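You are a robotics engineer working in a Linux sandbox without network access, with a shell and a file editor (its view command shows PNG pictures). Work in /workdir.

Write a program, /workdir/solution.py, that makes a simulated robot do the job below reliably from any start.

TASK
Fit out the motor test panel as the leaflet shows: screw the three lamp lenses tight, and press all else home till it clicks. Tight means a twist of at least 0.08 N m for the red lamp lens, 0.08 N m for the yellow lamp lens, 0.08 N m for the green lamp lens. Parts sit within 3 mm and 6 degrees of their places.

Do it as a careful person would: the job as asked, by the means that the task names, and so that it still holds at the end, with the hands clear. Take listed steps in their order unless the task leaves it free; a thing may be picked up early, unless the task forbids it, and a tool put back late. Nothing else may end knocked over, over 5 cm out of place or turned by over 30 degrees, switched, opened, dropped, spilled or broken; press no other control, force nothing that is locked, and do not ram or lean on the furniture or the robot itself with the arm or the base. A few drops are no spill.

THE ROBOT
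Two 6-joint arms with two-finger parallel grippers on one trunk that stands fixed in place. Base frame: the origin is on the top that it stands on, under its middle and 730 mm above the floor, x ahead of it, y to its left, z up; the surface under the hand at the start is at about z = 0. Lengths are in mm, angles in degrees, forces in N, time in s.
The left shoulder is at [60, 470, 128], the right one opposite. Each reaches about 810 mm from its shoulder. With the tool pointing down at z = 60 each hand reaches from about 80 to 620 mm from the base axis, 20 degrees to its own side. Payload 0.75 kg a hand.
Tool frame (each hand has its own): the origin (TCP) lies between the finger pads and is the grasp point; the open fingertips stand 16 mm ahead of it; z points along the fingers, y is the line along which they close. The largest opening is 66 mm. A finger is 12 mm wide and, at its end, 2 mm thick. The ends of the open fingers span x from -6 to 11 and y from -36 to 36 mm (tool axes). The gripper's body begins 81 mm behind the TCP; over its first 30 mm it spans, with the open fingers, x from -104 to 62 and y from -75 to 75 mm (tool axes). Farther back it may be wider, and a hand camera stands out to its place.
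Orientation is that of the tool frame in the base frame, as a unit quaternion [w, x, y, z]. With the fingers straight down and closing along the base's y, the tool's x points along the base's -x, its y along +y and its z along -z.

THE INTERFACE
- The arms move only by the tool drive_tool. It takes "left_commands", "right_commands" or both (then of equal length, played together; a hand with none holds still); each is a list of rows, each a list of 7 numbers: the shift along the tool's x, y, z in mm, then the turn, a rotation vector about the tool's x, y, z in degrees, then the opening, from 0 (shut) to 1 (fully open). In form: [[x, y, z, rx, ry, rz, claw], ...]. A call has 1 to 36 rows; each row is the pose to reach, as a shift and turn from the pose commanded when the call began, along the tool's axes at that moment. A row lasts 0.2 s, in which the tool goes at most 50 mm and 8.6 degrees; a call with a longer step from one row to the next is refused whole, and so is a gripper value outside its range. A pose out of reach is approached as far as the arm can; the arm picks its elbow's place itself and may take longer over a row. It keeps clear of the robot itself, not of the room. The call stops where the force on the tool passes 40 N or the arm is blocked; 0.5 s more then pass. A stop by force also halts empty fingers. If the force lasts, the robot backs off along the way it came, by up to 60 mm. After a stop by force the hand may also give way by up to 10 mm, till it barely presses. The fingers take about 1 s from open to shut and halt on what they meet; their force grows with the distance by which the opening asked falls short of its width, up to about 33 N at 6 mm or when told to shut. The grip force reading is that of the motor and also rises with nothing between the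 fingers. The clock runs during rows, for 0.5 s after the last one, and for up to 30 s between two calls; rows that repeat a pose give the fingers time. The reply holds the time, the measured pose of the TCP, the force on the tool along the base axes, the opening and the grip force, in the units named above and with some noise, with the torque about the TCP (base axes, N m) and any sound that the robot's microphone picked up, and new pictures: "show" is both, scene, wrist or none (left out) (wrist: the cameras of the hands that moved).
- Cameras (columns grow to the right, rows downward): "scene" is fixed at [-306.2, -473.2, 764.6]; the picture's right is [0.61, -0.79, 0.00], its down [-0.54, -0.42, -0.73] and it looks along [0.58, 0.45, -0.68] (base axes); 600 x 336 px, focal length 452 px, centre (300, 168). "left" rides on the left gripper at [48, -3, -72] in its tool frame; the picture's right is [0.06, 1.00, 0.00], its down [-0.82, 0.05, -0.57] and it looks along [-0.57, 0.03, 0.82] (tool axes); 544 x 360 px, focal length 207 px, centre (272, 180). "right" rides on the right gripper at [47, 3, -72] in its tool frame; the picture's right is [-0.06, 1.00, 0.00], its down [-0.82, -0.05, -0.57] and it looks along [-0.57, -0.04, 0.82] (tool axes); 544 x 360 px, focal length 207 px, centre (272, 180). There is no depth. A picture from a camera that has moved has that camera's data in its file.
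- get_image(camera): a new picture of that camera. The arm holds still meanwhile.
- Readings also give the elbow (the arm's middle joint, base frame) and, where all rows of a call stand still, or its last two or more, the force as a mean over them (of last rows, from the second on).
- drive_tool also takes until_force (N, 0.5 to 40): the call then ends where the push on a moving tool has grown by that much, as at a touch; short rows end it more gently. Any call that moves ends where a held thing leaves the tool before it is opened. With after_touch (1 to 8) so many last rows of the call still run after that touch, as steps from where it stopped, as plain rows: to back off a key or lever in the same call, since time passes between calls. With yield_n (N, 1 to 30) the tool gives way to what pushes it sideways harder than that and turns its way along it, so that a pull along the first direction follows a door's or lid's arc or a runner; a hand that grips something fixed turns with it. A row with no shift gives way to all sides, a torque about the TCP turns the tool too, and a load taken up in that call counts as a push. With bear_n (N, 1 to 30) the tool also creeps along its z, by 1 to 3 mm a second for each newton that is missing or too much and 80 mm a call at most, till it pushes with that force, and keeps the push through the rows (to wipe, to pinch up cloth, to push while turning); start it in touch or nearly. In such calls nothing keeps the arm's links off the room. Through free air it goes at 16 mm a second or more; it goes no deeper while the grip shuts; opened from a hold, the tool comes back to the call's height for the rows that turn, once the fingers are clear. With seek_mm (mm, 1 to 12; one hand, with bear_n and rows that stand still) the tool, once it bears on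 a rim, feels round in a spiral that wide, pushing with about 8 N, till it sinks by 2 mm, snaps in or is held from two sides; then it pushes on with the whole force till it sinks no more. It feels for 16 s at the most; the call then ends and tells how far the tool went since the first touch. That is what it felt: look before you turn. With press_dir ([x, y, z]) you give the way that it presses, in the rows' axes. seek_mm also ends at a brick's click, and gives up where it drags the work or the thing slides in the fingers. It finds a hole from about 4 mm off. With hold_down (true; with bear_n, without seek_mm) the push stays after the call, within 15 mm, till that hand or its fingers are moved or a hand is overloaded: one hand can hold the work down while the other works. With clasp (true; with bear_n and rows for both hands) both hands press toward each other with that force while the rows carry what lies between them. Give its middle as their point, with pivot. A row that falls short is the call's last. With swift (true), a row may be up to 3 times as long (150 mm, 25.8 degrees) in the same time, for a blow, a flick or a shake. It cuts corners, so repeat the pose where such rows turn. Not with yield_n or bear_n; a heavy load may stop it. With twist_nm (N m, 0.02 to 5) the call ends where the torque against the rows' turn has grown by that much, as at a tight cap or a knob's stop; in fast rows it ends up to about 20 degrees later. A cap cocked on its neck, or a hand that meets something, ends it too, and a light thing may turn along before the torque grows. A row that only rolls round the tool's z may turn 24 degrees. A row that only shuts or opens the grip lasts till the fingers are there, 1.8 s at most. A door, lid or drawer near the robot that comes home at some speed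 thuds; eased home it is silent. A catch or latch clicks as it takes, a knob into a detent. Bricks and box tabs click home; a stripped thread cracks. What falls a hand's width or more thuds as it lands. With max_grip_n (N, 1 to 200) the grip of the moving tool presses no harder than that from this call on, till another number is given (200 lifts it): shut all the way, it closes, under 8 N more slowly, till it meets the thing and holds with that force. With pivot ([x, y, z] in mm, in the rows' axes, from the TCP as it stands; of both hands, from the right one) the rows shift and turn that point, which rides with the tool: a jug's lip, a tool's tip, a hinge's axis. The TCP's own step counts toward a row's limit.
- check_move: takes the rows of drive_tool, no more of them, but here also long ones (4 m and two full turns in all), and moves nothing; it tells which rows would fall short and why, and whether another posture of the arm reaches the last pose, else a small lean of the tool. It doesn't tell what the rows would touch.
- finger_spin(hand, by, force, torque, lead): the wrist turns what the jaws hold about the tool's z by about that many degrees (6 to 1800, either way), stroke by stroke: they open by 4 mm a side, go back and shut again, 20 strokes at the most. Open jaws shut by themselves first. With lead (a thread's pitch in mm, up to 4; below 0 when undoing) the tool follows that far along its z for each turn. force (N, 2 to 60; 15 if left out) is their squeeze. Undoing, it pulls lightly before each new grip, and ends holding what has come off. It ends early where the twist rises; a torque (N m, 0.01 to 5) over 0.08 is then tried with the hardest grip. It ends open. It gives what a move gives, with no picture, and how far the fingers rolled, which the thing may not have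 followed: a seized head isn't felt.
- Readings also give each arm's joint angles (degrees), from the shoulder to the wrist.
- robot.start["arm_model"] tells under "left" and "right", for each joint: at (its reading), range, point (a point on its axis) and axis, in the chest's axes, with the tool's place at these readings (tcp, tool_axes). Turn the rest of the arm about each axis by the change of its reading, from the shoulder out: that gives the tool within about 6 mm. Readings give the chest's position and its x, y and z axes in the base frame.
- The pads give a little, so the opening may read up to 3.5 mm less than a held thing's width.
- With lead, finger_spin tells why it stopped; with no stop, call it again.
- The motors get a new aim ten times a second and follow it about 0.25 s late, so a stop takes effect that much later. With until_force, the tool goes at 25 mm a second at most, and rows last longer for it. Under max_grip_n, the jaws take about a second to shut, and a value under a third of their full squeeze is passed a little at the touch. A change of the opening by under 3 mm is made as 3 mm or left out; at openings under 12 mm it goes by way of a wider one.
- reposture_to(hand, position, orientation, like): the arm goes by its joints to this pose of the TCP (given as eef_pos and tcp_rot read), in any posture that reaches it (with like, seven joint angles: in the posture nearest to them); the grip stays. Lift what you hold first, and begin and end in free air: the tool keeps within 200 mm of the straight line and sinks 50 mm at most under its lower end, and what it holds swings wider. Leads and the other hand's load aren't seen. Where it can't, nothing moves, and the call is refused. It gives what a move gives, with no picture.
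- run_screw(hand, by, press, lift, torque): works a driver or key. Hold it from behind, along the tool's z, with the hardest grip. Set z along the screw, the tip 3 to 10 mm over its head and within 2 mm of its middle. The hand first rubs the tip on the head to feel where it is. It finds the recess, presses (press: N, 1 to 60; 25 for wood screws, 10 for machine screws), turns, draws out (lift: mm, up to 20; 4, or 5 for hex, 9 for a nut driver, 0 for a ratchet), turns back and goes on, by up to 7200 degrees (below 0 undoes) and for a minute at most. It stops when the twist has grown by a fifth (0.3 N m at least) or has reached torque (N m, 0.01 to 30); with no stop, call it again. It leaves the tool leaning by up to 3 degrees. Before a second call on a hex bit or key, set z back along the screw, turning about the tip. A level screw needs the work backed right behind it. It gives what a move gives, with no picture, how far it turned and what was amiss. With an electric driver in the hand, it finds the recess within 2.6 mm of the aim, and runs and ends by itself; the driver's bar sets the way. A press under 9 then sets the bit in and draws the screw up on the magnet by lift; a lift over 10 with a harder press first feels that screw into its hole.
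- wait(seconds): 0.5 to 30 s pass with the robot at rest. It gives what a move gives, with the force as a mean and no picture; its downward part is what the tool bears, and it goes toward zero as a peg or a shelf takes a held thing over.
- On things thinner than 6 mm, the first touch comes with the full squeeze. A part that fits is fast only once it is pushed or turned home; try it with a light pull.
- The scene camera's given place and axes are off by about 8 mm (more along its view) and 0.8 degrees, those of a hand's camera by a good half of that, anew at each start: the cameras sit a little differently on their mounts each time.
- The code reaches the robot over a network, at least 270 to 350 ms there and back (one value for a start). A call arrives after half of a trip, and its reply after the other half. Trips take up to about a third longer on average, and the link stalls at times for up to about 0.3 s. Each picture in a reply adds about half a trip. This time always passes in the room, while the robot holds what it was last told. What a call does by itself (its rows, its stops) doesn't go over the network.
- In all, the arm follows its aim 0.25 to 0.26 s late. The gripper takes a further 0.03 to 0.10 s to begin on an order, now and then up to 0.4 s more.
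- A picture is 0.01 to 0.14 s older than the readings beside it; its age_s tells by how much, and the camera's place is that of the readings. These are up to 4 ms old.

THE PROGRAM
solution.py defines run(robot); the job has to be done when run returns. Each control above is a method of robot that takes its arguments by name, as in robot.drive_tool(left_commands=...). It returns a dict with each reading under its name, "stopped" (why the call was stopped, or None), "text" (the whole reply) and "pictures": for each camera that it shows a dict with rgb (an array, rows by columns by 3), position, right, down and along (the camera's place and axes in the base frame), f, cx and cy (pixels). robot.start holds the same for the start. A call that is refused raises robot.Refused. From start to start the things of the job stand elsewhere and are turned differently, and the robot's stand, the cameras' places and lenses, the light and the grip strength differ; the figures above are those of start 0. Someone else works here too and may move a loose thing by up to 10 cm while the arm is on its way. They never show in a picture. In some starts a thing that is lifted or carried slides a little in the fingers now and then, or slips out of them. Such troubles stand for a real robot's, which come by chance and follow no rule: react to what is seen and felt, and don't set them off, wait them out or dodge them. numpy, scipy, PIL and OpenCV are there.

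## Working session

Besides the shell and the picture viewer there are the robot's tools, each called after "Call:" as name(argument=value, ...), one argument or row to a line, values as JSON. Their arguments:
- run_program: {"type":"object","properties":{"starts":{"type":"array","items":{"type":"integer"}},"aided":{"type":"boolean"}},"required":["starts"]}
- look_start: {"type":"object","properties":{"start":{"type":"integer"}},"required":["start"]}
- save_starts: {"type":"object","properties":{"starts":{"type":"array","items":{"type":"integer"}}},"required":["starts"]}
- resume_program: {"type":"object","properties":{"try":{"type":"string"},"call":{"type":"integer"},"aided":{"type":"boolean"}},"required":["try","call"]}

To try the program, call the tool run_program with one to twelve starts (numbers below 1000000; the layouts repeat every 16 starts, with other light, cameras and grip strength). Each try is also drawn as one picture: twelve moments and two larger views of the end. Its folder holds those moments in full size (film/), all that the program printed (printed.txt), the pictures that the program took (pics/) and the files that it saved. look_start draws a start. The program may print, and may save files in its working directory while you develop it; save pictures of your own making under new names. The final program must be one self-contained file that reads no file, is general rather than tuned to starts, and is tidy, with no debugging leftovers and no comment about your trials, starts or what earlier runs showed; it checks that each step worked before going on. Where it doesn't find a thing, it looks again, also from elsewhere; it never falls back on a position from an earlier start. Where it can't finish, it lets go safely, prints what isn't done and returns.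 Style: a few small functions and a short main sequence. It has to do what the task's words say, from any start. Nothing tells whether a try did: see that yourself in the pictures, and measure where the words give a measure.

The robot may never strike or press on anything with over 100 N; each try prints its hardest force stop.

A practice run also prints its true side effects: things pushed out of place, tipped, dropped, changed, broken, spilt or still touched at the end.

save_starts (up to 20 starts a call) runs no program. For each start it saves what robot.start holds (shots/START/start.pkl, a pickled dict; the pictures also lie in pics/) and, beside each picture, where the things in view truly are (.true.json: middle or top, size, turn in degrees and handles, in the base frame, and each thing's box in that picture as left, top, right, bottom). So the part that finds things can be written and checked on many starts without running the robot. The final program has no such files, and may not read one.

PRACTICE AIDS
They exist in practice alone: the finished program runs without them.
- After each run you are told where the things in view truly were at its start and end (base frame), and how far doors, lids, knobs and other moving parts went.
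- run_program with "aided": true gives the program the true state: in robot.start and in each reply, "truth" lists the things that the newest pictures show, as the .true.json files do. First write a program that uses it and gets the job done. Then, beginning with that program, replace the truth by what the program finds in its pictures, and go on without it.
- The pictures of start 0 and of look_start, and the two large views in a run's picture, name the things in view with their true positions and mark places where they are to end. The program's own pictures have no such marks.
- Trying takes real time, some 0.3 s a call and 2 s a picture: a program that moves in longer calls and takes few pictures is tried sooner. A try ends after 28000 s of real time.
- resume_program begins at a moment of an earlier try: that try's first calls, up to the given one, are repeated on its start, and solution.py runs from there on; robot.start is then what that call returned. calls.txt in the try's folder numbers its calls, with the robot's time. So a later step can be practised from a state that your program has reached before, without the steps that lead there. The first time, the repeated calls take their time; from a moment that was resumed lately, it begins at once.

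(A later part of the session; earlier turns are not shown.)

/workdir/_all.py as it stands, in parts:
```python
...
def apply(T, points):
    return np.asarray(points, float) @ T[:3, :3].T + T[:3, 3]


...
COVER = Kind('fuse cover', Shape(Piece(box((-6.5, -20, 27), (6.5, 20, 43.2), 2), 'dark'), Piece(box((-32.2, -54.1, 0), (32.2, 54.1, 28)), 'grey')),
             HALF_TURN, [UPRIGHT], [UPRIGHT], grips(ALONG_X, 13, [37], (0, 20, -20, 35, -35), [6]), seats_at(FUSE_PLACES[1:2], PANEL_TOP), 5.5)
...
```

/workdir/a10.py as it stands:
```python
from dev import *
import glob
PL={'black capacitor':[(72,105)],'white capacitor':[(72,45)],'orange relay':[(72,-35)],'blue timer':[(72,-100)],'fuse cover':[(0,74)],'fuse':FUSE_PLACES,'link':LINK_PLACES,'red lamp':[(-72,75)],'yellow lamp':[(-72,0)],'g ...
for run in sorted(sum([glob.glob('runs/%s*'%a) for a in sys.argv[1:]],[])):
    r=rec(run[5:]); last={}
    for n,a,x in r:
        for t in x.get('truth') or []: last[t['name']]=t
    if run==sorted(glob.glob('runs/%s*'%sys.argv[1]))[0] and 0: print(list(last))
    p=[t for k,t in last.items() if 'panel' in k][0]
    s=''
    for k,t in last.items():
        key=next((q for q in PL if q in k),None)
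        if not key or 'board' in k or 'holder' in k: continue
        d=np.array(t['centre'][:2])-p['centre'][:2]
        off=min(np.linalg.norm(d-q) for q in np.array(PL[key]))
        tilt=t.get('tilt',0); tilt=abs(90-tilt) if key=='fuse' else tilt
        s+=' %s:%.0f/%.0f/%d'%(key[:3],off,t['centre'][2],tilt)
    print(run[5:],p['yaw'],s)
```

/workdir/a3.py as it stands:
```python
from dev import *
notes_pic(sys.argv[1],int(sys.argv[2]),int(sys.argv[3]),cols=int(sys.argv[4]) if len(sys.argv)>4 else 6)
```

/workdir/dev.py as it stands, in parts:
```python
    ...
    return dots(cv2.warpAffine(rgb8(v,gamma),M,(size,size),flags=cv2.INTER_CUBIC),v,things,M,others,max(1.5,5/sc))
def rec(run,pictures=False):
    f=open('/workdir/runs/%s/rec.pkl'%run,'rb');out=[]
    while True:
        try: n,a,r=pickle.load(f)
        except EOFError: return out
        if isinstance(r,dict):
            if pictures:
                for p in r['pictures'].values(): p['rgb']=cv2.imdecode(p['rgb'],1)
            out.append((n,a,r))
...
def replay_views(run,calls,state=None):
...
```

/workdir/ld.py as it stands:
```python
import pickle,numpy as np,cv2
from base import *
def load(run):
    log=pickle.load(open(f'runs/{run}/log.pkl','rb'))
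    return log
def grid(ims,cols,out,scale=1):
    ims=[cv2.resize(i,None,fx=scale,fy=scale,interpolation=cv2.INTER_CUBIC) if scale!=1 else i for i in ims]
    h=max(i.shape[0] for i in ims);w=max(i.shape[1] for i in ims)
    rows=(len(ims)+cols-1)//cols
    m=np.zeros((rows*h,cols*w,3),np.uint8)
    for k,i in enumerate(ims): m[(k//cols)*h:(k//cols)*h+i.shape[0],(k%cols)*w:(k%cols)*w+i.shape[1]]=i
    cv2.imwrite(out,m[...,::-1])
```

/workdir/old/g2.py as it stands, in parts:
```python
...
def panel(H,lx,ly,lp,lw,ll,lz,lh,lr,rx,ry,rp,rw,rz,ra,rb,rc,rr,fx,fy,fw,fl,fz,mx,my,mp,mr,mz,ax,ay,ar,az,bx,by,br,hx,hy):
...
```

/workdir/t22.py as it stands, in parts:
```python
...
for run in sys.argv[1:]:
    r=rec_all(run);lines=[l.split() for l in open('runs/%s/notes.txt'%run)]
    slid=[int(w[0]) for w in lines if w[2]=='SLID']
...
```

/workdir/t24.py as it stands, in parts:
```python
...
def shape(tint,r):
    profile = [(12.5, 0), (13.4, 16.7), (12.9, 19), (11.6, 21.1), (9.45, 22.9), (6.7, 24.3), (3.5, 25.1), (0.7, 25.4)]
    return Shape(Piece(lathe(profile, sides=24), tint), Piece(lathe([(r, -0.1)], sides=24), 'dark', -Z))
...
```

Call:
run_program(
  starts=[88,89,90,91,92,93,94,95,80,84],
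  aided=true,
)

```text
start 88: the program ran to its end; ended at 1313 s after 550 calls; force stops 2, the hardest at 40 N; side effects: none; picture: runs/015_start88/film.png
truly, at the start (base frame, mm): cartridge fuse middle [265.0, 352.0, 19.0], turned -87.0 degrees; cartridge fuse middle [175.0, 358.0, 7.0], turned 7.0 degrees; cartridge fuse middle [326.0, 307.0, 16.0], turned 127.0 degrees; fuse cover middle [446.0, 390.0, 29.0], turned -20.0 degrees; black capacitor middle [421.0, 250.0, 27.0], turned -173.0 degrees; white capacitor middle [331.0, 558.0, 15.0], turned -79.0 degrees; link plug middle [430.0, -180.0, 16.0], turned -9.0 degrees; link plug middle [373.0, -272.0, 16.0], turned -126.0 degrees; link plug middle [243.0, -235.0, 16.0], turned 91.0 degrees; orange relay middle [441.0, -324.0, 26.0], turned -4.0 degrees; blue timer middle [301.0, -235.0, 26.0], turned -40.0 degrees; red lamp lens middle [343.0, -118.0, 17.0], turned 171.0 degrees; yellow lamp lens middle [433.0, -262.0, 22.0], turned -61.0 degrees; relay board middle [335.0, -245.0, 10.0], turned -90.0 degrees; test panel middle [330.0, 50.0, 26.0], turned -90.0 degrees; fuse board middle [320.0, 351.0, 12.0], turned -86.0 degrees
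truly, at the end (base frame, mm): cartridge fuse middle [329.0, 160.0, 48.0], turned 90.0 degrees; cartridge fuse middle [329.0, 124.0, 48.0], turned -90.0 degrees; cartridge fuse middle [329.0, 88.0, 48.0], turned 90.0 degrees; fuse cover middle [330.0, 124.0, 54.0], turned -90.0 degrees; black capacitor middle [402.0, 155.0, 62.0], turned -122.0 degrees; white capacitor middle [402.0, 95.0, 58.0], turned 15.0 degrees; link plug middle [330.0, -20.0, 49.0], turned -89.0 degrees; link plug middle [330.0, -55.0, 49.0], turned -90.0 degrees; link plug middle [330.0, 15.0, 49.0], turned -90.0 degrees; orange relay middle [401.0, 14.0, 63.0], turned -90.0 degrees; blue timer middle [402.0, -50.0, 63.0], turned -90.0 degrees; red lamp lens middle [258.0, 125.0, 50.0], turned 140.0 degrees; yellow lamp lens middle [258.0, 50.0, 50.0], turned -110.0 degrees; green lamp lens middle [258.0, -25.0, 50.0], turned 43.0 degrees; fuse board middle [320.0, 351.0, 12.0], turned -86.0 degrees; relay board middle [335.0, -245.0, 10.0], turned -90.0 degrees
All parts are home and the lenses are tight.

start 89: the program ran to its end; ended at 1488 s after 616 calls; force stops 0; side effects: none; picture: runs/015_start89/film.png
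truly, at the start (base frame, mm): cartridge fuse middle [279.0, 156.0, 16.0], turned 39.0 degrees; cartridge fuse middle [407.0, 222.0, 7.0], turned 178.0 degrees; cartridge fuse middle [179.0, 219.0, 16.0], turned -160.0 degrees; fuse cover middle [341.0, 376.0, 31.0], turned -114.0 degrees; white capacitor middle [319.0, 219.0, 24.0], turned -150.0 degrees; link plug middle [388.0, -211.0, 7.0], turned 95.0 degrees; link plug middle [216.0, -487.0, 12.0], turned -111.0 degrees; link plug middle [341.0, -233.0, 12.0], turned 90.0 degrees; orange relay middle [395.0, -433.0, 26.0], turned 17.0 degrees; blue timer middle [302.0, -499.0, 21.0], turned -68.0 degrees; red lamp lens middle [384.0, -369.0, 22.0], turned -176.0 degrees; yellow lamp lens middle [168.0, -262.0, 17.0], turned -76.0 degrees; green lamp lens middle [330.0, -397.0, 22.0], turned 162.0 degrees; test panel middle [280.0, -50.0, 26.0], turned -90.0 degrees; relay board middle [291.0, -358.0, 10.0], turned -90.0 degrees; fuse board middle [276.0, 262.0, 12.0], turned -88.0 degrees
truly, at the end (base frame, mm): cartridge fuse middle [280.0, -12.0, 49.0], turned -90.0 degrees; cartridge fuse middle [280.0, 60.0, 48.0], turned 90.0 degrees; cartridge fuse middle [280.0, 24.0, 48.0], turned -90.0 degrees; fuse cover middle [280.0, 24.0, 54.0], turned 90.0 degrees; black capacitor middle [352.0, 56.0, 63.0], turned 88.0 degrees; white capacitor middle [352.0, -5.0, 58.0], turned 175.0 degrees; link plug middle [280.0, -120.0, 49.0], turned -90.0 degrees; link plug middle [280.0, -85.0, 49.0], turned -91.0 degrees; link plug middle [280.0, -155.0, 49.0], turned -90.0 degrees; orange relay middle [352.0, -85.0, 61.0], turned -90.0 degrees; blue timer middle [351.0, -150.0, 63.0], turned -90.0 degrees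; red lamp lens middle [208.0, 25.0, 50.0], turned -89.0 degrees; yellow lamp lens middle [208.0, -50.0, 50.0], turned -27.0 degrees; green lamp lens middle [208.0, -125.0, 50.0], turned -117.0 degrees; relay board middle [289.0, -356.0, 10.0], turned -91.0 degrees; fuse board middle [276.0, 262.0, 12.0], turned -88.0 degrees
the fuse cover is not in its socket; trying again
the fuse cover is not where it was; trying again
the fuse cover is not where it was; trying again
the fuse cover is not where it was; trying again
the fuse cover is not where it was; trying again
the fuse cover is not where it was; trying again
the right hand finds no free way; trying again
the right hand finds no free way; trying again
the right hand finds no free way; trying again
the right hand finds no free way; trying again
the right hand finds no free way; trying again
the right hand finds no free way; trying again
the right hand finds no free way; trying again
the right hand finds no free way; trying again
the right hand finds no free way; trying again
the right hand finds no free way; trying again
the right hand finds no free way; trying again
the right hand finds no free way; trying again
the right hand finds no free way; trying again
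the right hand finds no free way; trying again
the right hand finds no free way; trying again
the right hand finds no free way; trying again
the right hand finds no free way; trying again
the right hand finds no free way; trying again
the right hand finds no free way; trying again
the right hand finds no free way; trying again
the right hand finds no free way; trying again
the right hand finds no free way; trying again
Not done: fuse cover

start 90: the program ran to its end; ended at 1417 s after 587 calls; force stops 1, the hardest at 40 N; side effects: none; picture: runs/015_start90/film.png
truly, at the start (base frame, mm): cartridge fuse middle [253.0, 438.0, 16.0], turned -95.0 degrees; cartridge fuse middle [219.0, 505.0, 16.0], turned -169.0 degrees; cartridge fuse middle [435.0, 574.0, 7.0], turned 32.0 degrees; fuse cover middle [355.0, 511.0, 31.0], turned -65.0 degrees; black capacitor middle [394.0, 363.0, 27.0], turned 158.0 degrees; white capacitor middle [197.0, 645.0, 15.0], turned -46.0 degrees; link plug middle [365.0, -259.0, 16.0], turned -105.0 degrees; link plug middle [324.0, -94.0, 16.0], turned 168.0 degrees; link plug middle [430.0, -135.0, 16.0], turned -61.0 degrees; orange relay middle [250.0, -215.0, 26.0], turned 2.0 degrees; blue timer middle [475.0, -192.0, 17.0], turned -109.0 degrees; red lamp lens middle [403.0, -15.0, 17.0], turned -89.0 degrees; yellow lamp lens middle [517.0, -41.0, 13.0], turned 96.0 degrees; green lamp lens middle [517.0, -236.0, 13.0], turned -79.0 degrees; test panel middle [330.0, 150.0, 26.0], turned -90.0 degrees; relay board middle [335.0, -145.0, 10.0], turned -90.0 degrees
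truly, at the end (base frame, mm): cartridge fuse middle [330.0, 260.0, 48.0], turned -90.0 degrees; fuse cover middle [330.0, 224.0, 54.0], turned -90.0 degrees; black capacitor middle [402.0, 255.0, 62.0], turned 93.0 degrees; link plug middle [330.0, 115.0, 49.0], turned -90.0 degrees; link plug middle [330.0, 80.0, 49.0], turned -89.0 degrees; link plug middle [330.0, 45.0, 49.0], turned -90.0 degrees; blue timer middle [402.0, 49.0, 63.0], turned -90.0 degrees; yellow lamp lens middle [258.0, 150.0, 50.0], turned -19.0 degrees; green lamp lens middle [258.0, 75.0, 50.0], turned 97.0 degrees; fuse board middle [315.0, 457.0, 12.0], turned -86.0 degrees; test panel middle [330.0, 150.0, 26.0], turned -90.0 degrees; relay board middle [334.0, -145.0, 10.0], turned -90.0 degrees; test panel leaflet middle [586.0, 212.0, 133.0], turned -90.0 degrees
the fuse is not in its socket; trying again
All parts are home and the lenses are tight.

start 91: the program ran to its end; ended at 1277 s after 521 calls; force stops 0; side effects: none; picture: runs/015_start91/film.png
truly, at the start (base frame, mm): cartridge fuse middle [288.0, 499.0, 7.0], turned -49.0 degrees; cartridge fuse middle [344.0, 398.0, 16.0], turned 176.0 degrees; fuse cover middle [459.0, 408.0, 29.0], turned -139.0 degrees; black capacitor middle [514.0, 266.0, 18.0], turned 158.0 degrees; white capacitor middle [252.0, 429.0, 24.0], turned -1.0 degrees; link plug middle [338.0, -154.0, 16.0], turned 132.0 degrees; link plug middle [265.0, -372.0, 9.0], turned -90.0 degrees; link plug middle [310.0, -120.0, 9.0], turned 87.0 degrees; orange relay middle [255.0, -291.0, 26.0], turned -13.0 degrees; blue timer middle [435.0, -290.0, 26.0], turned -56.0 degrees; red lamp lens middle [254.0, -113.0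, 13.0], turned 179.0 degrees; green lamp lens middle [146.0, -172.0, 13.0], turned 106.0 degrees; test panel middle [330.0, 50.0, 26.0], turned -90.0 degrees; relay board middle [335.0, -245.0, 10.0], turned -90.0 degrees; fuse board middle [329.0, 341.0, 12.0], turned -93.0 degrees; test panel leaflet middle [615.0, -30.0, 133.0], turned -92.0 degrees
truly, at the end (base frame, mm): cartridge fuse middle [330.0, 88.0, 48.0], turned -91.0 degrees; cartridge fuse middle [329.0, 124.0, 48.0], turned 90.0 degrees; cartridge fuse middle [329.0, 160.0, 48.0], turned 90.0 degrees; fuse cover middle [330.0, 124.0, 54.0], turned 90.0 degrees; black capacitor middle [402.0, 155.0, 62.0], turned -46.0 degrees; white capacitor middle [402.0, 95.0, 58.0], turned -170.0 degrees; link plug middle [330.0, 15.0, 49.0], turned -91.0 degrees; link plug middle [330.0, -55.0, 49.0], turned -90.0 degrees; link plug middle [330.0, -20.0, 49.0], turned -90.0 degrees; orange relay middle [402.0, 15.0, 61.0], turned -90.0 degrees; blue timer middle [402.0, -50.0, 63.0], turned -90.0 degrees; red lamp lens middle [258.0, 125.0, 50.0], turned 142.0 degrees; yellow lamp lens middle [258.0, 50.0, 50.0], turned -17.0 degrees; green lamp lens middle [258.0, -25.0, 50.0], turned 149.0 degrees; fuse board middle [329.0, 341.0, 12.0], turned -93.0 degrees; relay board middle [335.0, -245.0, 10.0], turned -90.0 degrees
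the fuse cover is not where it was; trying again
All parts are home and the lenses are tight.

start 92: the program ran to its end; ended at 1444 s after 598 calls; force stops 1, the hardest at 41 N; side effects: none; picture: runs/015_start92/film.png
truly, at the start (base frame, mm): cartridge fuse middle [226.0, 287.0, 16.0], turned 89.0 degrees; cartridge fuse middle [411.0, 151.0, 7.0], turned 79.0 degrees; cartridge fuse middle [405.0, 285.0, 16.0], turned -156.0 degrees; fuse cover middle [445.0, 422.0, 27.0], turned -68.0 degrees; black capacitor middle [233.0, 347.0, 27.0], turned 156.0 degrees; white capacitor middle [229.0, 213.0, 24.0], turned 73.0 degrees; link plug middle [381.0, -161.0, 11.0], turned 90.0 degrees; link plug middle [326.0, -199.0, 16.0], turned 107.0 degrees; link plug middle [216.0, -303.0, 9.0], turned 174.0 degrees; orange relay middle [245.0, -205.0, 26.0], turned 80.0 degrees; blue timer middle [476.0, -324.0, 17.0], turned -97.0 degrees; red lamp lens middle [285.0, -401.0, 22.0], turned -154.0 degrees; yellow lamp lens middle [233.0, -457.0, 12.0], turned 168.0 degrees; green lamp lens middle [355.0, -295.0, 22.0], turned 87.0 degrees; test panel middle [330.0, 0.0, 26.0], turned -90.0 degrees; relay board middle [335.0, -295.0, 10.0], turned -90.0 degrees
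truly, at the end (base frame, mm): cartridge fuse middle [329.0, 38.0, 49.0], turned -90.0 degrees; cartridge fuse middle [330.0, 110.0, 48.0], turned 90.0 degrees; cartridge fuse middle [330.0, 74.0, 48.0], turned 90.0 degrees; fuse cover middle [330.0, 74.0, 54.0], turned -90.0 degrees; black capacitor middle [401.0, 105.0, 63.0], turned 172.0 degrees; white capacitor middle [402.0, 45.0, 58.0], turned -171.0 degrees; link plug middle [330.0, -105.0, 49.0], turned -90.0 degrees; link plug middle [330.0, -70.0, 49.0], turned -90.0 degrees; link plug middle [330.0, -35.0, 49.0], turned -90.0 degrees; orange relay middle [402.0, -36.0, 62.0], turned -90.0 degrees; blue timer middle [402.0, -100.0, 63.0], turned -90.0 degrees; red lamp lens middle [258.0, 75.0, 50.0], turned -129.0 degrees; yellow lamp lens middle [258.0, 0.0, 50.0], turned 11.0 degrees; green lamp lens middle [258.0, -75.0, 50.0], turned 95.0 degrees; fuse board middle [335.0, 295.0, 12.0], turned -90.0 degrees; relay board middle [335.0, -295.0, 10.0], turned -90.0 degrees
the right hand was stopped: stopped in row 7 (right hand): the held thing left the tool; the commanded pose is now the measured one; trying again
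All parts are home and the lenses are tight.

start 93: the program ran to its end; ended at 1268 s after 526 calls; force stops 0; side effects: none; picture: runs/015_start93/film.png
truly, at the start (base frame, mm): cartridge fuse middle [313.0, 479.0, 7.0], turned -74.0 degrees; cartridge fuse middle [155.0, 230.0, 12.0], turned -85.0 degrees; cartridge fuse middle [267.0, 233.0, 16.0], turned 145.0 degrees; fuse cover middle [345.0, 390.0, 31.0], turned -90.0 degrees; black capacitor middle [92.0, 319.0, 18.0], turned -29.0 degrees; white capacitor middle [455.0, 275.0, 15.0], turned -149.0 degrees; link plug middle [180.0, -386.0, 7.0], turned 100.0 degrees; link plug middle [269.0, -182.0, 16.0], turned -73.0 degrees; link plug middle [294.0, -264.0, 16.0], turned 152.0 degrees; orange relay middle [387.0, -118.0, 17.0], turned 80.0 degrees; blue timer middle [161.0, -214.0, 24.0], turned 177.0 degrees; red lamp lens middle [363.0, -449.0, 13.0], turned 175.0 degrees; yellow lamp lens middle [175.0, -274.0, 22.0], turned -55.0 degrees; green lamp lens middle [402.0, -277.0, 17.0], turned 77.0 degrees; test panel middle [280.0, 50.0, 26.0], turned -90.0 degrees; relay board middle [280.0, -250.0, 10.0], turned -93.0 degrees
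truly, at the end (base frame, mm): cartridge fuse middle [280.0, 160.0, 48.0], turned -90.0 degrees; cartridge fuse middle [280.0, 88.0, 48.0], turned -90.0 degrees; cartridge fuse middle [279.0, 124.0, 48.0], turned 90.0 degrees; fuse cover middle [280.0, 124.0, 54.0], turned -90.0 degrees; black capacitor middle [350.0, 155.0, 63.0], turned 34.0 degrees; white capacitor middle [352.0, 95.0, 58.0], turned -50.0 degrees; link plug middle [280.0, -55.0, 49.0], turned -89.0 degrees; link plug middle [280.0, -20.0, 49.0], turned -90.0 degrees; link plug middle [280.0, 15.0, 49.0], turned -90.0 degrees; orange relay middle [352.0, 15.0, 61.0], turned -90.0 degrees; blue timer middle [352.0, -50.0, 63.0], turned -90.0 degrees; red lamp lens middle [208.0, 125.0, 50.0], turned 73.0 degrees; yellow lamp lens middle [208.0, 50.0, 50.0], turned -36.0 degrees; green lamp lens middle [208.0, -25.0, 50.0], turned 150.0 degrees; fuse board middle [285.0, 345.0, 12.0], turned -90.0 degrees; relay board middle [280.0, -250.0, 10.0], turned -93.0 degrees
All parts are home and the lenses are tight.

start 94: the program ran to its end; ended at 1427 s after 582 calls; force stops 1, the hardest at 40 N; side effects: none; picture: runs/015_start94/film.png
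truly, at the start (base frame, mm): cartridge fuse middle [297.0, 287.0, 16.0], turned -167.0 degrees; cartridge fuse middle [253.0, 489.0, 16.0], turned -155.0 degrees; cartridge fuse middle [243.0, 325.0, 16.0], turned 151.0 degrees; fuse cover middle [442.0, 407.0, 31.0], turned 172.0 degrees; black capacitor middle [390.0, 484.0, 27.0], turned -68.0 degrees; white capacitor middle [333.0, 486.0, 24.0], turned -27.0 degrees; link plug middle [250.0, -253.0, 16.0], turned -82.0 degrees; link plug middle [458.0, -152.0, 9.0], turned 21.0 degrees; orange relay middle [475.0, -297.0, 21.0], turned -31.0 degrees; blue timer middle [465.0, -208.0, 22.0], turned 0.0 degrees; red lamp lens middle [209.0, -78.0, 13.0], turned 1.0 degrees; yellow lamp lens middle [354.0, -150.0, 22.0], turned -149.0 degrees; green lamp lens middle [332.0, -225.0, 22.0], turned -99.0 degrees; test panel middle [330.0, 100.0, 26.0], turned -90.0 degrees; relay board middle [335.0, -195.0, 10.0], turned -90.0 degrees; fuse board middle [347.0, 393.0, 12.0], turned -91.0 degrees
truly, at the end (base frame, mm): cartridge fuse middle [329.0, 174.0, 48.0], turned 90.0 degrees; cartridge fuse middle [329.0, 210.0, 48.0], turned 90.0 degrees; cartridge fuse middle [329.0, 138.0, 48.0], turned -90.0 degrees; fuse cover middle [330.0, 174.0, 54.0], turned 90.0 degrees; black capacitor middle [402.0, 204.0, 63.0], turned -95.0 degrees; white capacitor middle [402.0, 145.0, 58.0], turned -165.0 degrees; link plug middle [330.0, 65.0, 49.0], turned -90.0 degrees; link plug middle [330.0, 30.0, 49.0], turned -90.0 degrees; link plug middle [330.0, -5.0, 49.0], turned -90.0 degrees; orange relay middle [402.0, 65.0, 61.0], turned -90.0 degrees; blue timer middle [402.0, 0.0, 63.0], turned -90.0 degrees;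 red lamp lens middle [258.0, 175.0, 50.0], turned -54.0 degrees; yellow lamp lens middle [258.0, 100.0, 50.0], turned -116.0 degrees; green lamp lens middle [258.0, 25.0, 50.0], turned -98.0 degrees; fuse board middle [347.0, 393.0, 12.0], turned -91.0 degrees; relay board middle [335.0, -195.0, 10.0], turned -90.0 degrees
the orange relay is not where it was; trying again
All parts are home and the lenses are tight.

start 95: the program ran to its end; ended at 1376 s after 572 calls; force stops 0; side effects: none; picture: runs/015_start95/film.png
truly, at the start (base frame, mm): cartridge fuse middle [325.0, 304.0, 16.0], turned -170.0 degrees; cartridge fuse middle [197.0, 302.0, 7.0], turned 123.0 degrees; cartridge fuse middle [215.0, 355.0, 13.0], turned -75.0 degrees; fuse cover middle [460.0, 381.0, 29.0], turned -1.0 degrees; black capacitor middle [279.0, 375.0, 27.0], turned -163.0 degrees; white capacitor middle [497.0, 319.0, 15.0], turned 9.0 degrees; link plug middle [359.0, -227.0, 16.0], turned 130.0 degrees; link plug middle [399.0, -332.0, 16.0], turned -96.0 degrees; link plug middle [456.0, -333.0, 9.0], turned -7.0 degrees; orange relay middle [319.0, -315.0, 26.0], turned -100.0 degrees; blue timer middle [240.0, -205.0, 26.0], turned 85.0 degrees; red lamp lens middle [234.0, -370.0, 22.0], turned -70.0 degrees; yellow lamp lens middle [154.0, -266.0, 13.0], turned -110.0 degrees; green lamp lens middle [303.0, -226.0, 22.0], turned 141.0 degrees; test panel middle [330.0, 0.0, 26.0], turned -90.0 degrees; relay board middle [335.0, -295.0, 10.0], turned -90.0 degrees
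truly, at the end (base frame, mm): cartridge fuse middle [330.0, 110.0, 49.0], turned -90.0 degrees; cartridge fuse middle [329.0, 38.0, 48.0], turned 90.0 degrees; cartridge fuse middle [330.0, 74.0, 48.0], turned -90.0 degrees; fuse cover middle [330.0, 74.0, 54.0], turned -90.0 degrees; black capacitor middle [402.0, 106.0, 62.0], turned 80.0 degrees; white capacitor middle [402.0, 45.0, 58.0], turned 47.0 degrees; link plug middle [330.0, -105.0, 49.0], turned -90.0 degrees; link plug middle [330.0, -35.0, 49.0], turned -90.0 degrees; link plug middle [330.0, -70.0, 49.0], turned -91.0 degrees; orange relay middle [402.0, -35.0, 62.0], turned -90.0 degrees; blue timer middle [402.0, -100.0, 63.0], turned -90.0 degrees; red lamp lens middle [258.0, 75.0, 50.0], turned -12.0 degrees; yellow lamp lens middle [258.0, 0.0, 50.0], turned -71.0 degrees; green lamp lens middle [258.0, -75.0, 50.0], turned -175.0 degrees; fuse board middle [335.0, 303.0, 12.0], turned -90.0 degrees; relay board middle [335.0, -295.0, 10.0], turned -90.0 degrees
the orange relay is not where it was; trying again
the fuse is not in its socket; trying again
the fuse is not in its socket; trying again
All parts are home and the lenses are tight.

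start 80: the program ran to its end; ended at 1564 s after 659 calls; force stops 1, the hardest at 40 N; side effects: none; picture: runs/015_start80/film.png
truly, at the start (base frame, mm): cartridge fuse middle [344.0, 235.0, 16.0], turned 83.0 degrees; cartridge fuse middle [148.0, 327.0, 7.0], turned 131.0 degrees; cartridge fuse middle [187.0, 240.0, 16.0], turned -121.0 degrees; fuse cover middle [353.0, 449.0, 31.0], turned -66.0 degrees; black capacitor middle [371.0, 285.0, 27.0], turned 117.0 degrees; white capacitor middle [239.0, 378.0, 24.0], turned -97.0 degrees; link plug middle [282.0, -387.0, 7.0], turned 142.0 degrees; link plug middle [223.0, -183.0, 16.0], turned -107.0 degrees; link plug middle [186.0, -239.0, 16.0], turned 98.0 degrees; orange relay middle [189.0, -327.0, 26.0], turned -92.0 degrees; blue timer middle [389.0, -355.0, 26.0], turned -57.0 degrees; red lamp lens middle [275.0, -183.0, 22.0], turned 15.0 degrees; yellow lamp lens middle [321.0, -104.0, 13.0], turned -2.0 degrees; green lamp lens middle [217.0, -379.0, 13.0], turned 146.0 degrees; test panel middle [280.0, 50.0, 26.0], turned -90.0 degrees; relay board middle [285.0, -245.0, 10.0], turned -90.0 degrees
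truly, at the end (base frame, mm): cartridge fuse middle [280.0, 124.0, 48.0], turned -90.0 degrees; cartridge fuse middle [280.0, 160.0, 49.0], turned 90.0 degrees; cartridge fuse middle [280.0, 88.0, 48.0], turned -90.0 degrees; fuse cover middle [280.0, 124.0, 54.0], turned -90.0 degrees; black capacitor middle [352.0, 155.0, 62.0], turned -106.0 degrees; white capacitor middle [352.0, 95.0, 58.0], turned -177.0 degrees; link plug middle [280.0, -55.0, 49.0], turned -90.0 degrees; link plug middle [280.0, -20.0, 49.0], turned -90.0 degrees; link plug middle [280.0, 15.0, 49.0], turned -90.0 degrees; orange relay middle [352.0, 14.0, 62.0], turned -90.0 degrees; blue timer middle [352.0, -50.0, 63.0], turned -90.0 degrees; red lamp lens middle [208.0, 125.0, 50.0], turned 20.0 degrees; yellow lamp lens middle [208.0, 50.0, 50.0], turned 154.0 degrees; green lamp lens middle [208.0, -25.0, 50.0], turned 163.0 degrees; fuse board middle [285.0, 345.0, 12.0], turned -90.0 degrees; relay board middle [285.0, -245.0, 10.0], turned -90.0 degrees
the right hand was stopped: stopped in row 6 (right hand): the held thing left the tool; the commanded pose is now the measured one; trying again
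the fuse cover does not go in; trying again
All parts are home and the lenses are tight.

start 84: the program ran to its end; ended at 1573 s after 645 calls; force stops 1, the hardest at 40 N; side effects: none; picture: runs/015_start84/film.png
truly, at the start (base frame, mm): cartridge fuse middle [230.0, 278.0, 16.0], turned 146.0 degrees; cartridge fuse middle [280.0, 233.0, 16.0], turned 169.0 degrees; cartridge fuse middle [369.0, 354.0, 16.0], turned 82.0 degrees; fuse cover middle [449.0, 265.0, 27.0], turned -106.0 degrees; black capacitor middle [360.0, 269.0, 27.0], turned 134.0 degrees; white capacitor middle [277.0, 483.0, 20.0], turned 98.0 degrees; link plug middle [452.0, -214.0, 12.0], turned -5.0 degrees; link plug middle [224.0, -260.0, 16.0], turned 158.0 degrees; link plug middle [197.0, -153.0, 7.0], turned -31.0 degrees; orange relay middle [288.0, -154.0, 26.0], turned -142.0 degrees; blue timer middle [222.0, -329.0, 26.0], turned 40.0 degrees; red lamp lens middle [319.0, -267.0, 22.0], turned 42.0 degrees; yellow lamp lens middle [278.0, -407.0, 12.0], turned 3.0 degrees; green lamp lens middle [497.0, -311.0, 13.0], turned 76.0 degrees; test panel middle [330.0, 50.0, 26.0], turned -90.0 degrees; relay board middle [322.0, -249.0, 10.0], turned -99.0 degrees
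truly, at the end (base frame, mm): cartridge fuse middle [329.0, 88.0, 48.0], turned 90.0 degrees; cartridge fuse middle [329.0, 160.0, 48.0], turned 90.0 degrees; cartridge fuse middle [329.0, 124.0, 48.0], turned -90.0 degrees; fuse cover middle [330.0, 124.0, 54.0], turned -90.0 degrees; black capacitor middle [402.0, 155.0, 62.0], turned 77.0 degrees; white capacitor middle [402.0, 95.0, 58.0], turned -160.0 degrees; link plug middle [330.0, -20.0, 49.0], turned -89.0 degrees; link plug middle [330.0, -55.0, 49.0], turned -90.0 degrees; link plug middle [330.0, 15.0, 49.0], turned -91.0 degrees; orange relay middle [402.0, 14.0, 62.0], turned -90.0 degrees; blue timer middle [402.0, -49.0, 63.0], turned -90.0 degrees; red lamp lens middle [258.0, 125.0, 50.0], turned 100.0 degrees; yellow lamp lens middle [258.0, 50.0, 50.0], turned -16.0 degrees; green lamp lens middle [258.0, -25.0, 50.0], turned 74.0 degrees; fuse board middle [335.0, 345.0, 12.0], turned -90.0 degrees; relay board middle [322.0, -249.0, 10.0], turned -99.0 degrees
the blue timer does not go in; trying again
the blue timer is not where it was; trying again
the link plug is not where it was; trying again
All parts are home and the lenses are tight.
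```

```bash
cd /workdir; python3 a10.py 015; grep -h "over seat\|KNOCKED" runs/015_start*/notes.txt | grep -v "lens\|fuse [0-9]" | awk '{print}' | cut -c1-110 | sort -k5,6 | awk '{print $5,$6,$7,$8,$9,$10,$11,$12,$13,$14}' | column -c 200 | head -70
```

```text
015_start80 -90.0  fus:0/48/86 fus:0/54/0 bla:0/62/0 whi:0/58/0 lin:0/49/0 ora:1/62/2 blu:0/63/0 red:0/50/0 yel:0/50/0 gre:0/50/0
015_start84 -90.0  fus:1/48/88 fus:0/54/0 bla:0/62/0 whi:0/58/0 lin:0/49/0 ora:1/62/2 blu:1/63/1 red:0/50/0 yel:0/50/0 gre:0/50/0
015_start88 -90.0  fus:1/48/83 fus:0/54/0 bla:0/62/1 whi:0/58/0 lin:0/49/0 ora:1/63/3 blu:0/63/0 red:0/50/0 yel:0/50/0 gre:0/50/0
015_start89 -90.0  fus:0/48/89 fus:0/54/0 whi:0/58/0 lin:0/49/0 ora:0/61/1 blu:1/63/2 red:0/50/0 yel:0/50/0 gre:0/50/0 bla:1/63/3
015_start90 -90.0  fus:0/48/83 fus:0/54/0 bla:0/62/1 whi:0/58/0 lin:0/49/0 ora:0/61/0 blu:1/63/2 red:0/50/0 yel:0/50/0 gre:0/50/0
015_start91 -90.0  fus:1/48/84 fus:0/54/0 bla:0/62/1 whi:0/58/0 lin:0/49/0 ora:0/61/0 blu:0/63/0 red:0/50/0 gre:0/50/0 yel:0/50/0
015_start92 -90.0  fus:0/48/86 fus:0/54/0 bla:1/63/2 whi:0/58/0 lin:0/49/0 ora:1/62/1 blu:0/63/1 red:0/50/0 yel:0/50/0 gre:0/50/0
015_start93 -90.0  fus:1/48/90 fus:0/54/0 bla:2/63/4 whi:0/58/0 lin:0/49/0 ora:0/61/0 blu:0/63/1 red:0/50/0 yel:0/50/0 gre:0/50/0
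015_start94 -90.0  fus:1/48/83 fus:0/54/0 bla:1/63/2 whi:0/58/0 lin:0/49/0 ora:0/61/1 blu:0/63/0 red:0/50/0 yel:0/50/0 gre:0/50/0
015_start95 -90.0  fus:0/48/88 fus:0/54/0 bla:1/62/2 whi:0/58/0 lin:0/49/0 ora:0/62/1 blu:0/63/1 red:0/50/0 yel:0/50/0 gre:0/50/0bash: column: command not found
```

```bash
cd /workdir; grep -n "KNOCKED" runs/015_start*/notes.txt; grep -v " find \| tinted " runs/015_start89/notes.txt | awk '/KNOCKED/{f=1} f' | head -50 | cut -c1-200
```

```text
runs/015_start80/notes.txt:485:628 1497s KNOCKED fuse cover
runs/015_start89/notes.txt:443:509 1250s KNOCKED fuse cover
runs/015_start94/notes.txt:453:553 1354s KNOCKED fuse cover
509 1250s KNOCKED fuse cover
511 1255s panel 0.87 175 [0.41 0.24 0.04]
511 1255s over seat fuse cover 0.27 444 [-1.52 0.77 -0.3 ] 3.47
511 1255s TROUBLE the fuse cover is not in its socket
515 1263s locate fuse cover 0.22 488 [284.19 23.8 54.93] 4.44 [-0.89 -0.12 0.58]
515 1263s TROUBLE the fuse cover is not where it was
517 1266s seek fuse cover [285.08 23.92 20. ] lost
517 1266s seek fuse cover [310. 0. 20.] lost
519 1273s seek fuse cover [150. 0. 20.] loose
520 1276s from above 0.79 173 1.43 [286.63 -50.12 -0.05 -0.03 -0.33 -0.23] [285.51 -50.67 0. 0. 0. -0.01]
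522 1281s locate fuse cover 0.09 355 [220.24 -13.75 54.81] 4.68 [-2.79 -1.47 1.4 ]
522 1281s TROUBLE the fuse cover is not where it was
524 1284s seek fuse cover [223.03 -12.28 20. ] lost
526 1290s seek fuse cover [150. 0. 20.] lost
526 1290s seek fuse cover [310. 0. 20.] lost
528 1296s seek fuse cover [150. -160. 20.] loose
530 1304s locate fuse cover 0.22 390 [233.75 -203.48 33.37] 8.48 [-0.18 2.85 1.18]
530 1304s TROUBLE the fuse cover is not where it was
534 1312s seek fuse cover [233.93 -206.33 20. ] loose
536 1319s locate fuse cover 0.38 329 [323.15 -196.32 28.12] 4.95 [2.41 2.29 -2.2 ]
536 1319s TROUBLE the fuse cover is not where it was
540 1328s seek fuse cover [320.74 -198.61 20. ] lost
540 1328s seek fuse cover [310. -160. 20.] lost
542 1337s seek fuse cover [310. -320. 20.] lost
544 1346s seek fuse cover [470. -160. 20.] loose
546 1354s locate fuse cover 0.19 336 [331.07 -197.68 27.83] 8.11 [-8.87 6.17 -4.89]
546 1354s TROUBLE the fuse cover is not where it was
550 1363s seek fuse cover [339.94 -203.85 20. ] lost
550 1363s seek fuse cover [310. -160. 20.] lost
552 1371s seek fuse cover [310. -320. 20.] lost
554 1381s seek fuse cover [470. -160. 20.] lost
556 1391s seek fuse cover [470. -320. 20.] lost
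556 1391s TROUBLE the right hand finds no free way
558 1397s TROUBLE the right hand finds no free way
560 1400s TROUBLE the right hand finds no free way
562 1402s TROUBLE the right hand finds no free way
564 1405s TROUBLE the right hand finds no free way
566 1408s TROUBLE the right hand finds no free way
568 1410s TROUBLE the right hand finds no free way
570 1413s TROUBLE the right hand finds no free way
572 1416s TROUBLE the right hand finds no free way
574 1419s TROUBLE the right hand finds no free way
576 1421s TROUBLE the right hand finds no free way
578 1424s TROUBLE the right hand finds no free way
580 1427s TROUBLE the right hand finds no free way
582 1429s TROUBLE the right hand finds no free way
584 1432s TROUBLE the right hand finds no free way
586 1435s TROUBLE the right hand finds no free way
588 1438s TROUBLE the right hand finds no free way
590 1440s TROUBLE the right hand finds no free way
```

```bash
cd /workdir; for s in 80 84 88 89 90 91 92 93 94 95; do echo "s$s"; awk '/HOME green/{f=1} f' runs/015_start$s/notes.txt | grep "over seat\|KNOCKED\|HOME\|push" | cut -d' ' -f1,5- | cut -c1-90 | head -12 | paste -sd'|' | sed 's/capacitor/c/g;s/link plug/l/g;s/orange relay/R/g;s/blue timer/T/g;s/fuse cover/COV/g'; done; python3 a3.py 015_start89 505 516 6
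```

```text
s80
615 lamp lens|618 black c 0.78 288 [-0.6 -0.04 0.09] 0.96|620 white c 0.75 154 [0.29 -0.1 -0.06] 0.68|623 R 0.75 370 [-0.16 -0.09 1.18] 1.34|625 T 0.82 374 [0.11 0.14 0.25] 0.59|628 COV 0.36 448 [-2.57 5.92 1.22] 10.79|628 cover|630 COV 0.40 356 [-2.02 0.27 -0.4 ] 3.58|635 [-0.08 -1.07 0.09 -0.16 -0.07 -0.09] [0.8 -3.2 14.1]|636 [-0.11 -0.95 0.12 -0.23 -0.11 -0.09] [3. -8.5 20.3]|637 [-0.11 -0.95 0.04 -0.22 -0.1 -0.09] [3.9 -6.6 24.3]|638 [-0.09 -0.97 0.02 -0.42 -0.21 -0.05] [7.6 -13.3 29.4]
s84
620 lamp lens|623 black c 0.73 354 [-1.34 1.5 -0.31] 0.90|625 white c 0.72 160 [0.03 0.53 -0.4 ] 0.55|628 R 0.71 325 [-0.1 1.18 0.93] 3.15|630 T 0.75 416 [-1. -0.06 0.54] 2.55|633 COV 0.41 391 [-0.86 0.49 -0.27] 0.68|636 l 0.96 117 [0.03 0.02 0.73] 0.38|638 l 0.85 121 [-0.58 0.13 0.39] 0.53|640 l 0.93 84 [0.2 -0.1 -0.13] 2.55
s88
524 lamp lens|527 black c 0.69 358 [-0.35 1.09 0.26] 1.16|529 white c 0.72 162 [-0.59 0.34 -0.81] 0.34|533 R 0.59 319 [0.61 0.3 1.2 ] 3.14|535 T 0.80 373 [-0.9 -0.49 0.48] 1.31|538 COV 0.41 396 [-1.18 0.22 -0.3 ] 1.30|541 l 0.96 70 [-0.29 0.47 -0.19] 0.99|543 l 0.91 64 [0.07 0.51 -2.2 ] 0.50|545 l 0.93 117 [-0.98 -0.56 0.49] 1.49
s89
497 lamp lens|500 black c 0.73 321 [-0.17 -0.52 1.26] 3.05|503 white c 0.73 159 [0.53 -0.65 -0.56] 1.23|505 R 0.68 293 [0.85 0.55 0.4 ] 1.67|507 T 0.73 372 [0.52 0.63 0.91] 1.71|509 COV 0.29 435 [-0.39 0.49 -0.28] 1.64|509 cover|511 COV 0.27 444 [-1.52 0.77 -0.3 ] 3.47|607 l 0.96 115 [0.07 -0.12 0.56] 0.25|609 l 0.88 98 [-0.37 -0.04 0.08] 0.79|611 l 0.94 93 [-0.43 -0.05 0.38] 1.62
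s90
565 lamp lens|567 black c 0.69 352 [-0.76 0.65 -0.03] 0.48|569 white c 0.78 175 [0.43 -0.3 -0.16] 0.92|571 R 0.80 336 [0.32 0.05 0.4 ] 0.48|573 T 0.73 385 [0.4 -0.39 1.13] 2.16|575 COV 0.39 347 [0.33 -0.7 0.27] 0.78|577 l 0.94 118 [0.03 -0.44 0.47] 0.60|579 l 0.92 100 [-0. -0.93 0.49] 2.10|581 l 0.90 113 [0.01 -0.62 0.41] 1.34
s91
495 lamp lens|498 black c 0.75 355 [-1.08 -0.13 0.12] 1.30|500 white c 0.66 169 [0.12 -0.46 0.38] 0.95|503 R 0.75 330 [0.16 -0.61 1.11] 0.96|505 T 0.81 367 [0.25 -0.41 -0.38] 0.34|508 COV 0.35 528 [-1.72 -0.01 0.78] 2.44|511 l 0.94 112 [-0.13 0.03 0.49] 0.47|513 l 0.96 118 [-0.28 -0.1 0.59] 0.65|515 l 0.88 114 [-0.83 -0.17 0.3 ] 0.23
s92
573 lamp lens|576 black c 0.81 353 [-0.6 0.41 0.25] 1.40|578 white c 0.81 181 [0.4 -1.1 0.17] 1.26|581 R 0.86 290 [-0.83 -0.59 0.76] 1.16|583 T 0.80 312 [-0.66 -0.01 -0.26] 0.82|586 COV 0.35 377 [-2.37 -0.28 -0.54] 3.34|589 l 0.94 110 [-0.57 -0.43 1.22] 1.23|591 l 0.94 109 [-0.27 0.01 0.97] 1.00|593 l 0.96 109 [-0.38 -0.18 0.86] 0.85
s93
501 lamp lens|504 black c 0.79 329 [0.23 1.23 0.98] 3.68|506 white c 0.77 153 [0.04 -0.02 -0.53] 0.61|509 R 0.64 300 [0.54 0.12 0.94] 1.14|511 T 0.73 361 [0.5 -0.06 0.69] 1.14|514 COV 0.39 412 [-1.99 0.1 -0.13] 2.96|517 l 0.95 123 [-0.26 0.04 0.53] 0.68|519 l 0.95 119 [-0.61 -0.03 1.29] 1.72|521 l 0.95 118 [-0.81 -0.31 0.61] 1.80
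s94
540 lamp lens|543 black c 0.76 308 [-0.81 -0.22 0.49] 2.60|545 white c 0.74 153 [-0.01 -0.6 -0.75] 0.55|547 R 0.67 389 [0.14 -0.89 0.85] 0.24|550 T 0.79 402 [-0.14 -1.38 -0.52] 1.55|553 COV 0.34 418 [-1.97 1.72 0.04] 4.52|553 cover|555 COV 0.33 388 [-1.93 1.78 0.12] 4.15|559 [-0.99 0.43 -0.46 -0.08 -0.01 -0.11] [3.1 -2.4 10.6]|560 [-1. 0.45 -0.48 -0.07 -0.01 -0.12] [0. 0.9 12.1]|561 [-1.06 0.48 -0.57 -0.04 -0.01 -0.14] [8.2 -8. 20.5]|562 [-1.1 0.51 -0.52 -0.11 -0.07 -0.13] [6.4 -6.6 23.3]
s95
547 lamp lens|550 black c 0.68 333 [-0.7 0.2 0.32] 1.16|552 white c 0.74 175 [0.45 -0.32 -0.31] 0.93|555 R 0.67 414 [-0.14 -0.23 1.29] 0.82|557 T 0.72 399 [1.76 0.28 0.67] 3.60|560 COV 0.39 403 [0.34 1.48 0.02] 3.23|563 l 0.84 106 [-0.01 -0.23 0.88] 1.72|565 l 0.91 106 [0.01 0.43 0.44] 2.12|567 l 0.94 80 [-0.8 0.29 -0.43] 2.90
```

View /workdir/v/a.png

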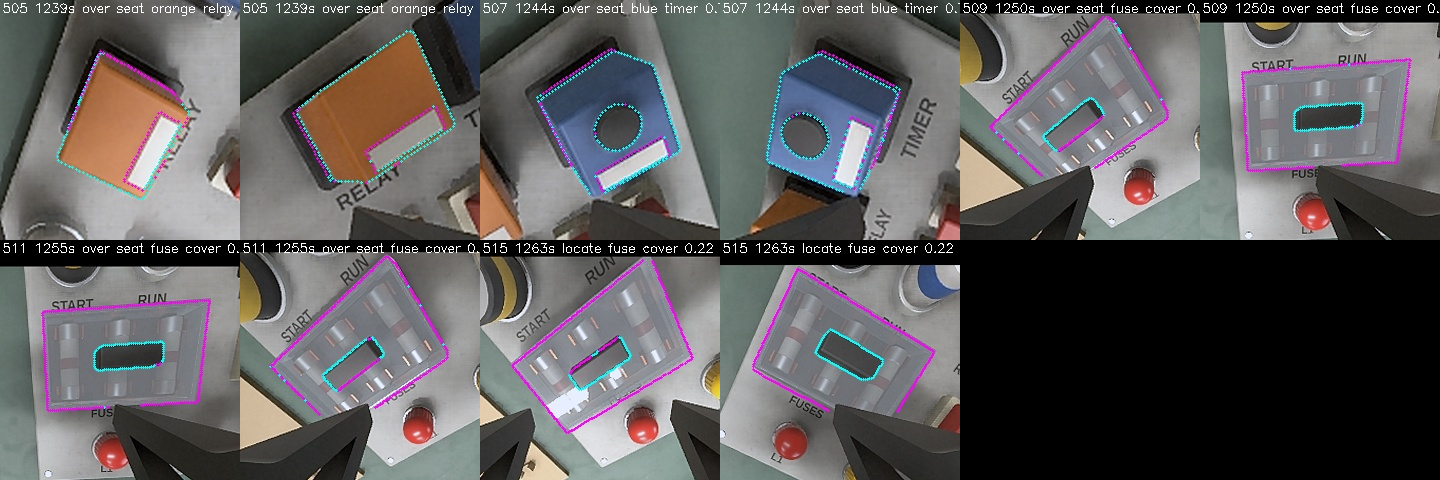

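```bash
cd /workdir; cat > t25.py <<'EOF'
from dev import *
import re
cases=[]
for run in sorted(glob.glob('runs/01[35]_*')):
    run=run[5:]; r=None
    for l in open('runs/%s/notes.txt'%run):
        m=re.match(r'(\d+) \S+ (locate|over seat) fuse cover',l)
        if not m: continue
        i=int(m.group(1))
        if run=='015_start89' and i>516: continue
        r=r or rec(run); last=None
        for j in range(i+1):
            for t in r[j][2].get('truth') or []:
                if t['name']=='fuse cover': last=t
        calls=[j for j in range(i,i-6,-1) if r[j][2]['pictures']][:2][::-1]
        B,vs,_=replay_views(run,calls)
        part=[p for p in B.parts if p.kind is COVER][0]
        T=B.panel.T@COVER.seats[0] if m.group(2)=='over seat' or i>500 else part.T
        cases.append((run,i,m.group(2),last,T,[(v.picture,v.T,v.balance,[x.T for x in v.in_hand],v.gap) for v in vs],B.panel.T))
        print(run,i,m.group(2),last['centre'],apply(T,COVER.shape.middle),flush=True)
pickle.dump(cases,open('cache/covercases.pkl','wb'))
EOF
time python3 t25.py
```

```text
013_start64 311 locate [353.0, 449.0, 31.0] [353.97 451.86  32.11]
013_start64 343 locate [353.0, 449.0, 31.0] [353.97 451.86  32.11]
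013_start64 354 locate [353.0, 449.0, 31.0] [353.97 451.86  32.11]
013_start64 411 locate [353.0, 449.0, 31.0] [353.97 451.86  32.11]
013_start64 421 locate [353.0, 449.0, 31.0] [353.97 451.86  32.11]
013_start64 429 locate [353.0, 449.0, 31.0] [353.97 451.86  32.11]
013_start64 435 locate [353.0, 449.0, 31.0] [353.97 451.86  32.11]
013_start65 201 locate [404.0, 416.0, 27.0] [410.12 410.79  28.06]
013_start66 207 locate [328.0, 425.0, 31.0] [326.34 426.83  31.12]
013_start67 167 locate [386.0, 372.0, 31.0] [379.96 375.24  31.18]
013_start68 542 locate [449.0, 265.0, 27.0] [324.22 128.41  54.7 ]
013_start69 267 locate [380.0, 428.0, 31.0] [378.05 431.41  31.21]
013_start70 187 locate [373.0, 412.0, 31.0] [368.67 412.05  31.89]
013_start71 199 locate [315.0, 388.0, 31.0] [315.86 382.44  30.97]
013_start78 251 locate [442.0, 407.0, 31.0] [446.42 410.71  30.99]
013_start79 181 locate [460.0, 381.0, 29.0] [459.09 386.32  29.61]
015_start80 223 locate [353.0, 449.0, 31.0] [353.46 452.    31.47]
015_start80 252 locate [498.0, 483.0, 22.0] [353.46 452.    31.47]
015_start80 628 over seat [280.0, 124.0, 54.0] [281.85 126.52  54.7 ]
015_start80 630 over seat [280.0, 124.0, 54.0] [281.99 126.61  54.7 ]
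015_start80 646 over seat [280.0, 124.0, 54.0] [281.99 126.61  54.7 ]
015_start84 278 locate [449.0, 265.0, 27.0] [442.89 270.2   27.27]
015_start84 633 over seat [330.0, 124.0, 54.0] [324.3  127.86  54.7 ]
015_start88 192 locate [446.0, 391.0, 29.0] [440.6  392.32  29.65]
015_start88 538 over seat [330.0, 124.0, 54.0] [325.56 124.49  54.7 ]
015_start89 180 locate [341.0, 376.0, 31.0] [346.98 375.68  31.89]
015_start89 509 over seat [280.0, 24.0, 54.0] [285.47  23.31  54.7 ]
015_start89 511 over seat [280.0, 24.0, 54.0] [285.54  23.33  54.7 ]
015_start89 515 locate [280.0, 24.0, 54.0] [285.54  23.33  54.7 ]
015_start90 242 locate [355.0, 511.0, 31.0] [353.37 513.22  32.22]
015_start90 575 over seat [330.0, 224.0, 54.0] [329.73 225.47  54.7 ]
015_start91 170 locate [459.0, 408.0, 29.0] [461.2  408.05  29.17]
015_start91 177 locate [542.0, 361.0, 22.0] [461.2  408.05  29.17]
015_start91 508 over seat [330.0, 124.0, 54.0] [331.05 123.79  54.7 ]
015_start92 237 locate [445.0, 422.0, 27.0] [447.49 426.22  27.07]
015_start92 586 over seat [330.0, 74.0, 54.0] [332.01  77.46  54.7 ]
015_start93 204 locate [345.0, 390.0, 31.0] [341.58 391.78  31.07]
015_start93 514 over seat [280.0, 124.0, 54.0] [277.74 125.32  54.7 ]
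015_start94 189 locate [442.0, 407.0, 31.0] [445.51 410.92  31.33]
015_start94 553 over seat [330.0, 174.0, 54.0] [334.15 177.29  54.7 ]
015_start94 555 over seat [330.0, 174.0, 54.0] [334.25 177.    54.7 ]
015_start94 569 over seat [330.0, 174.0, 54.0] [334.25 177.    54.7 ]
015_start95 240 locate [460.0, 381.0, 29.0] [459.91 386.78  29.06]
015_start95 560 over seat [330.0, 74.0, 54.0] [332.13  78.57  54.7 ]
real	0m48.103s
user	0m46.514s
sys	0m1.492s
```

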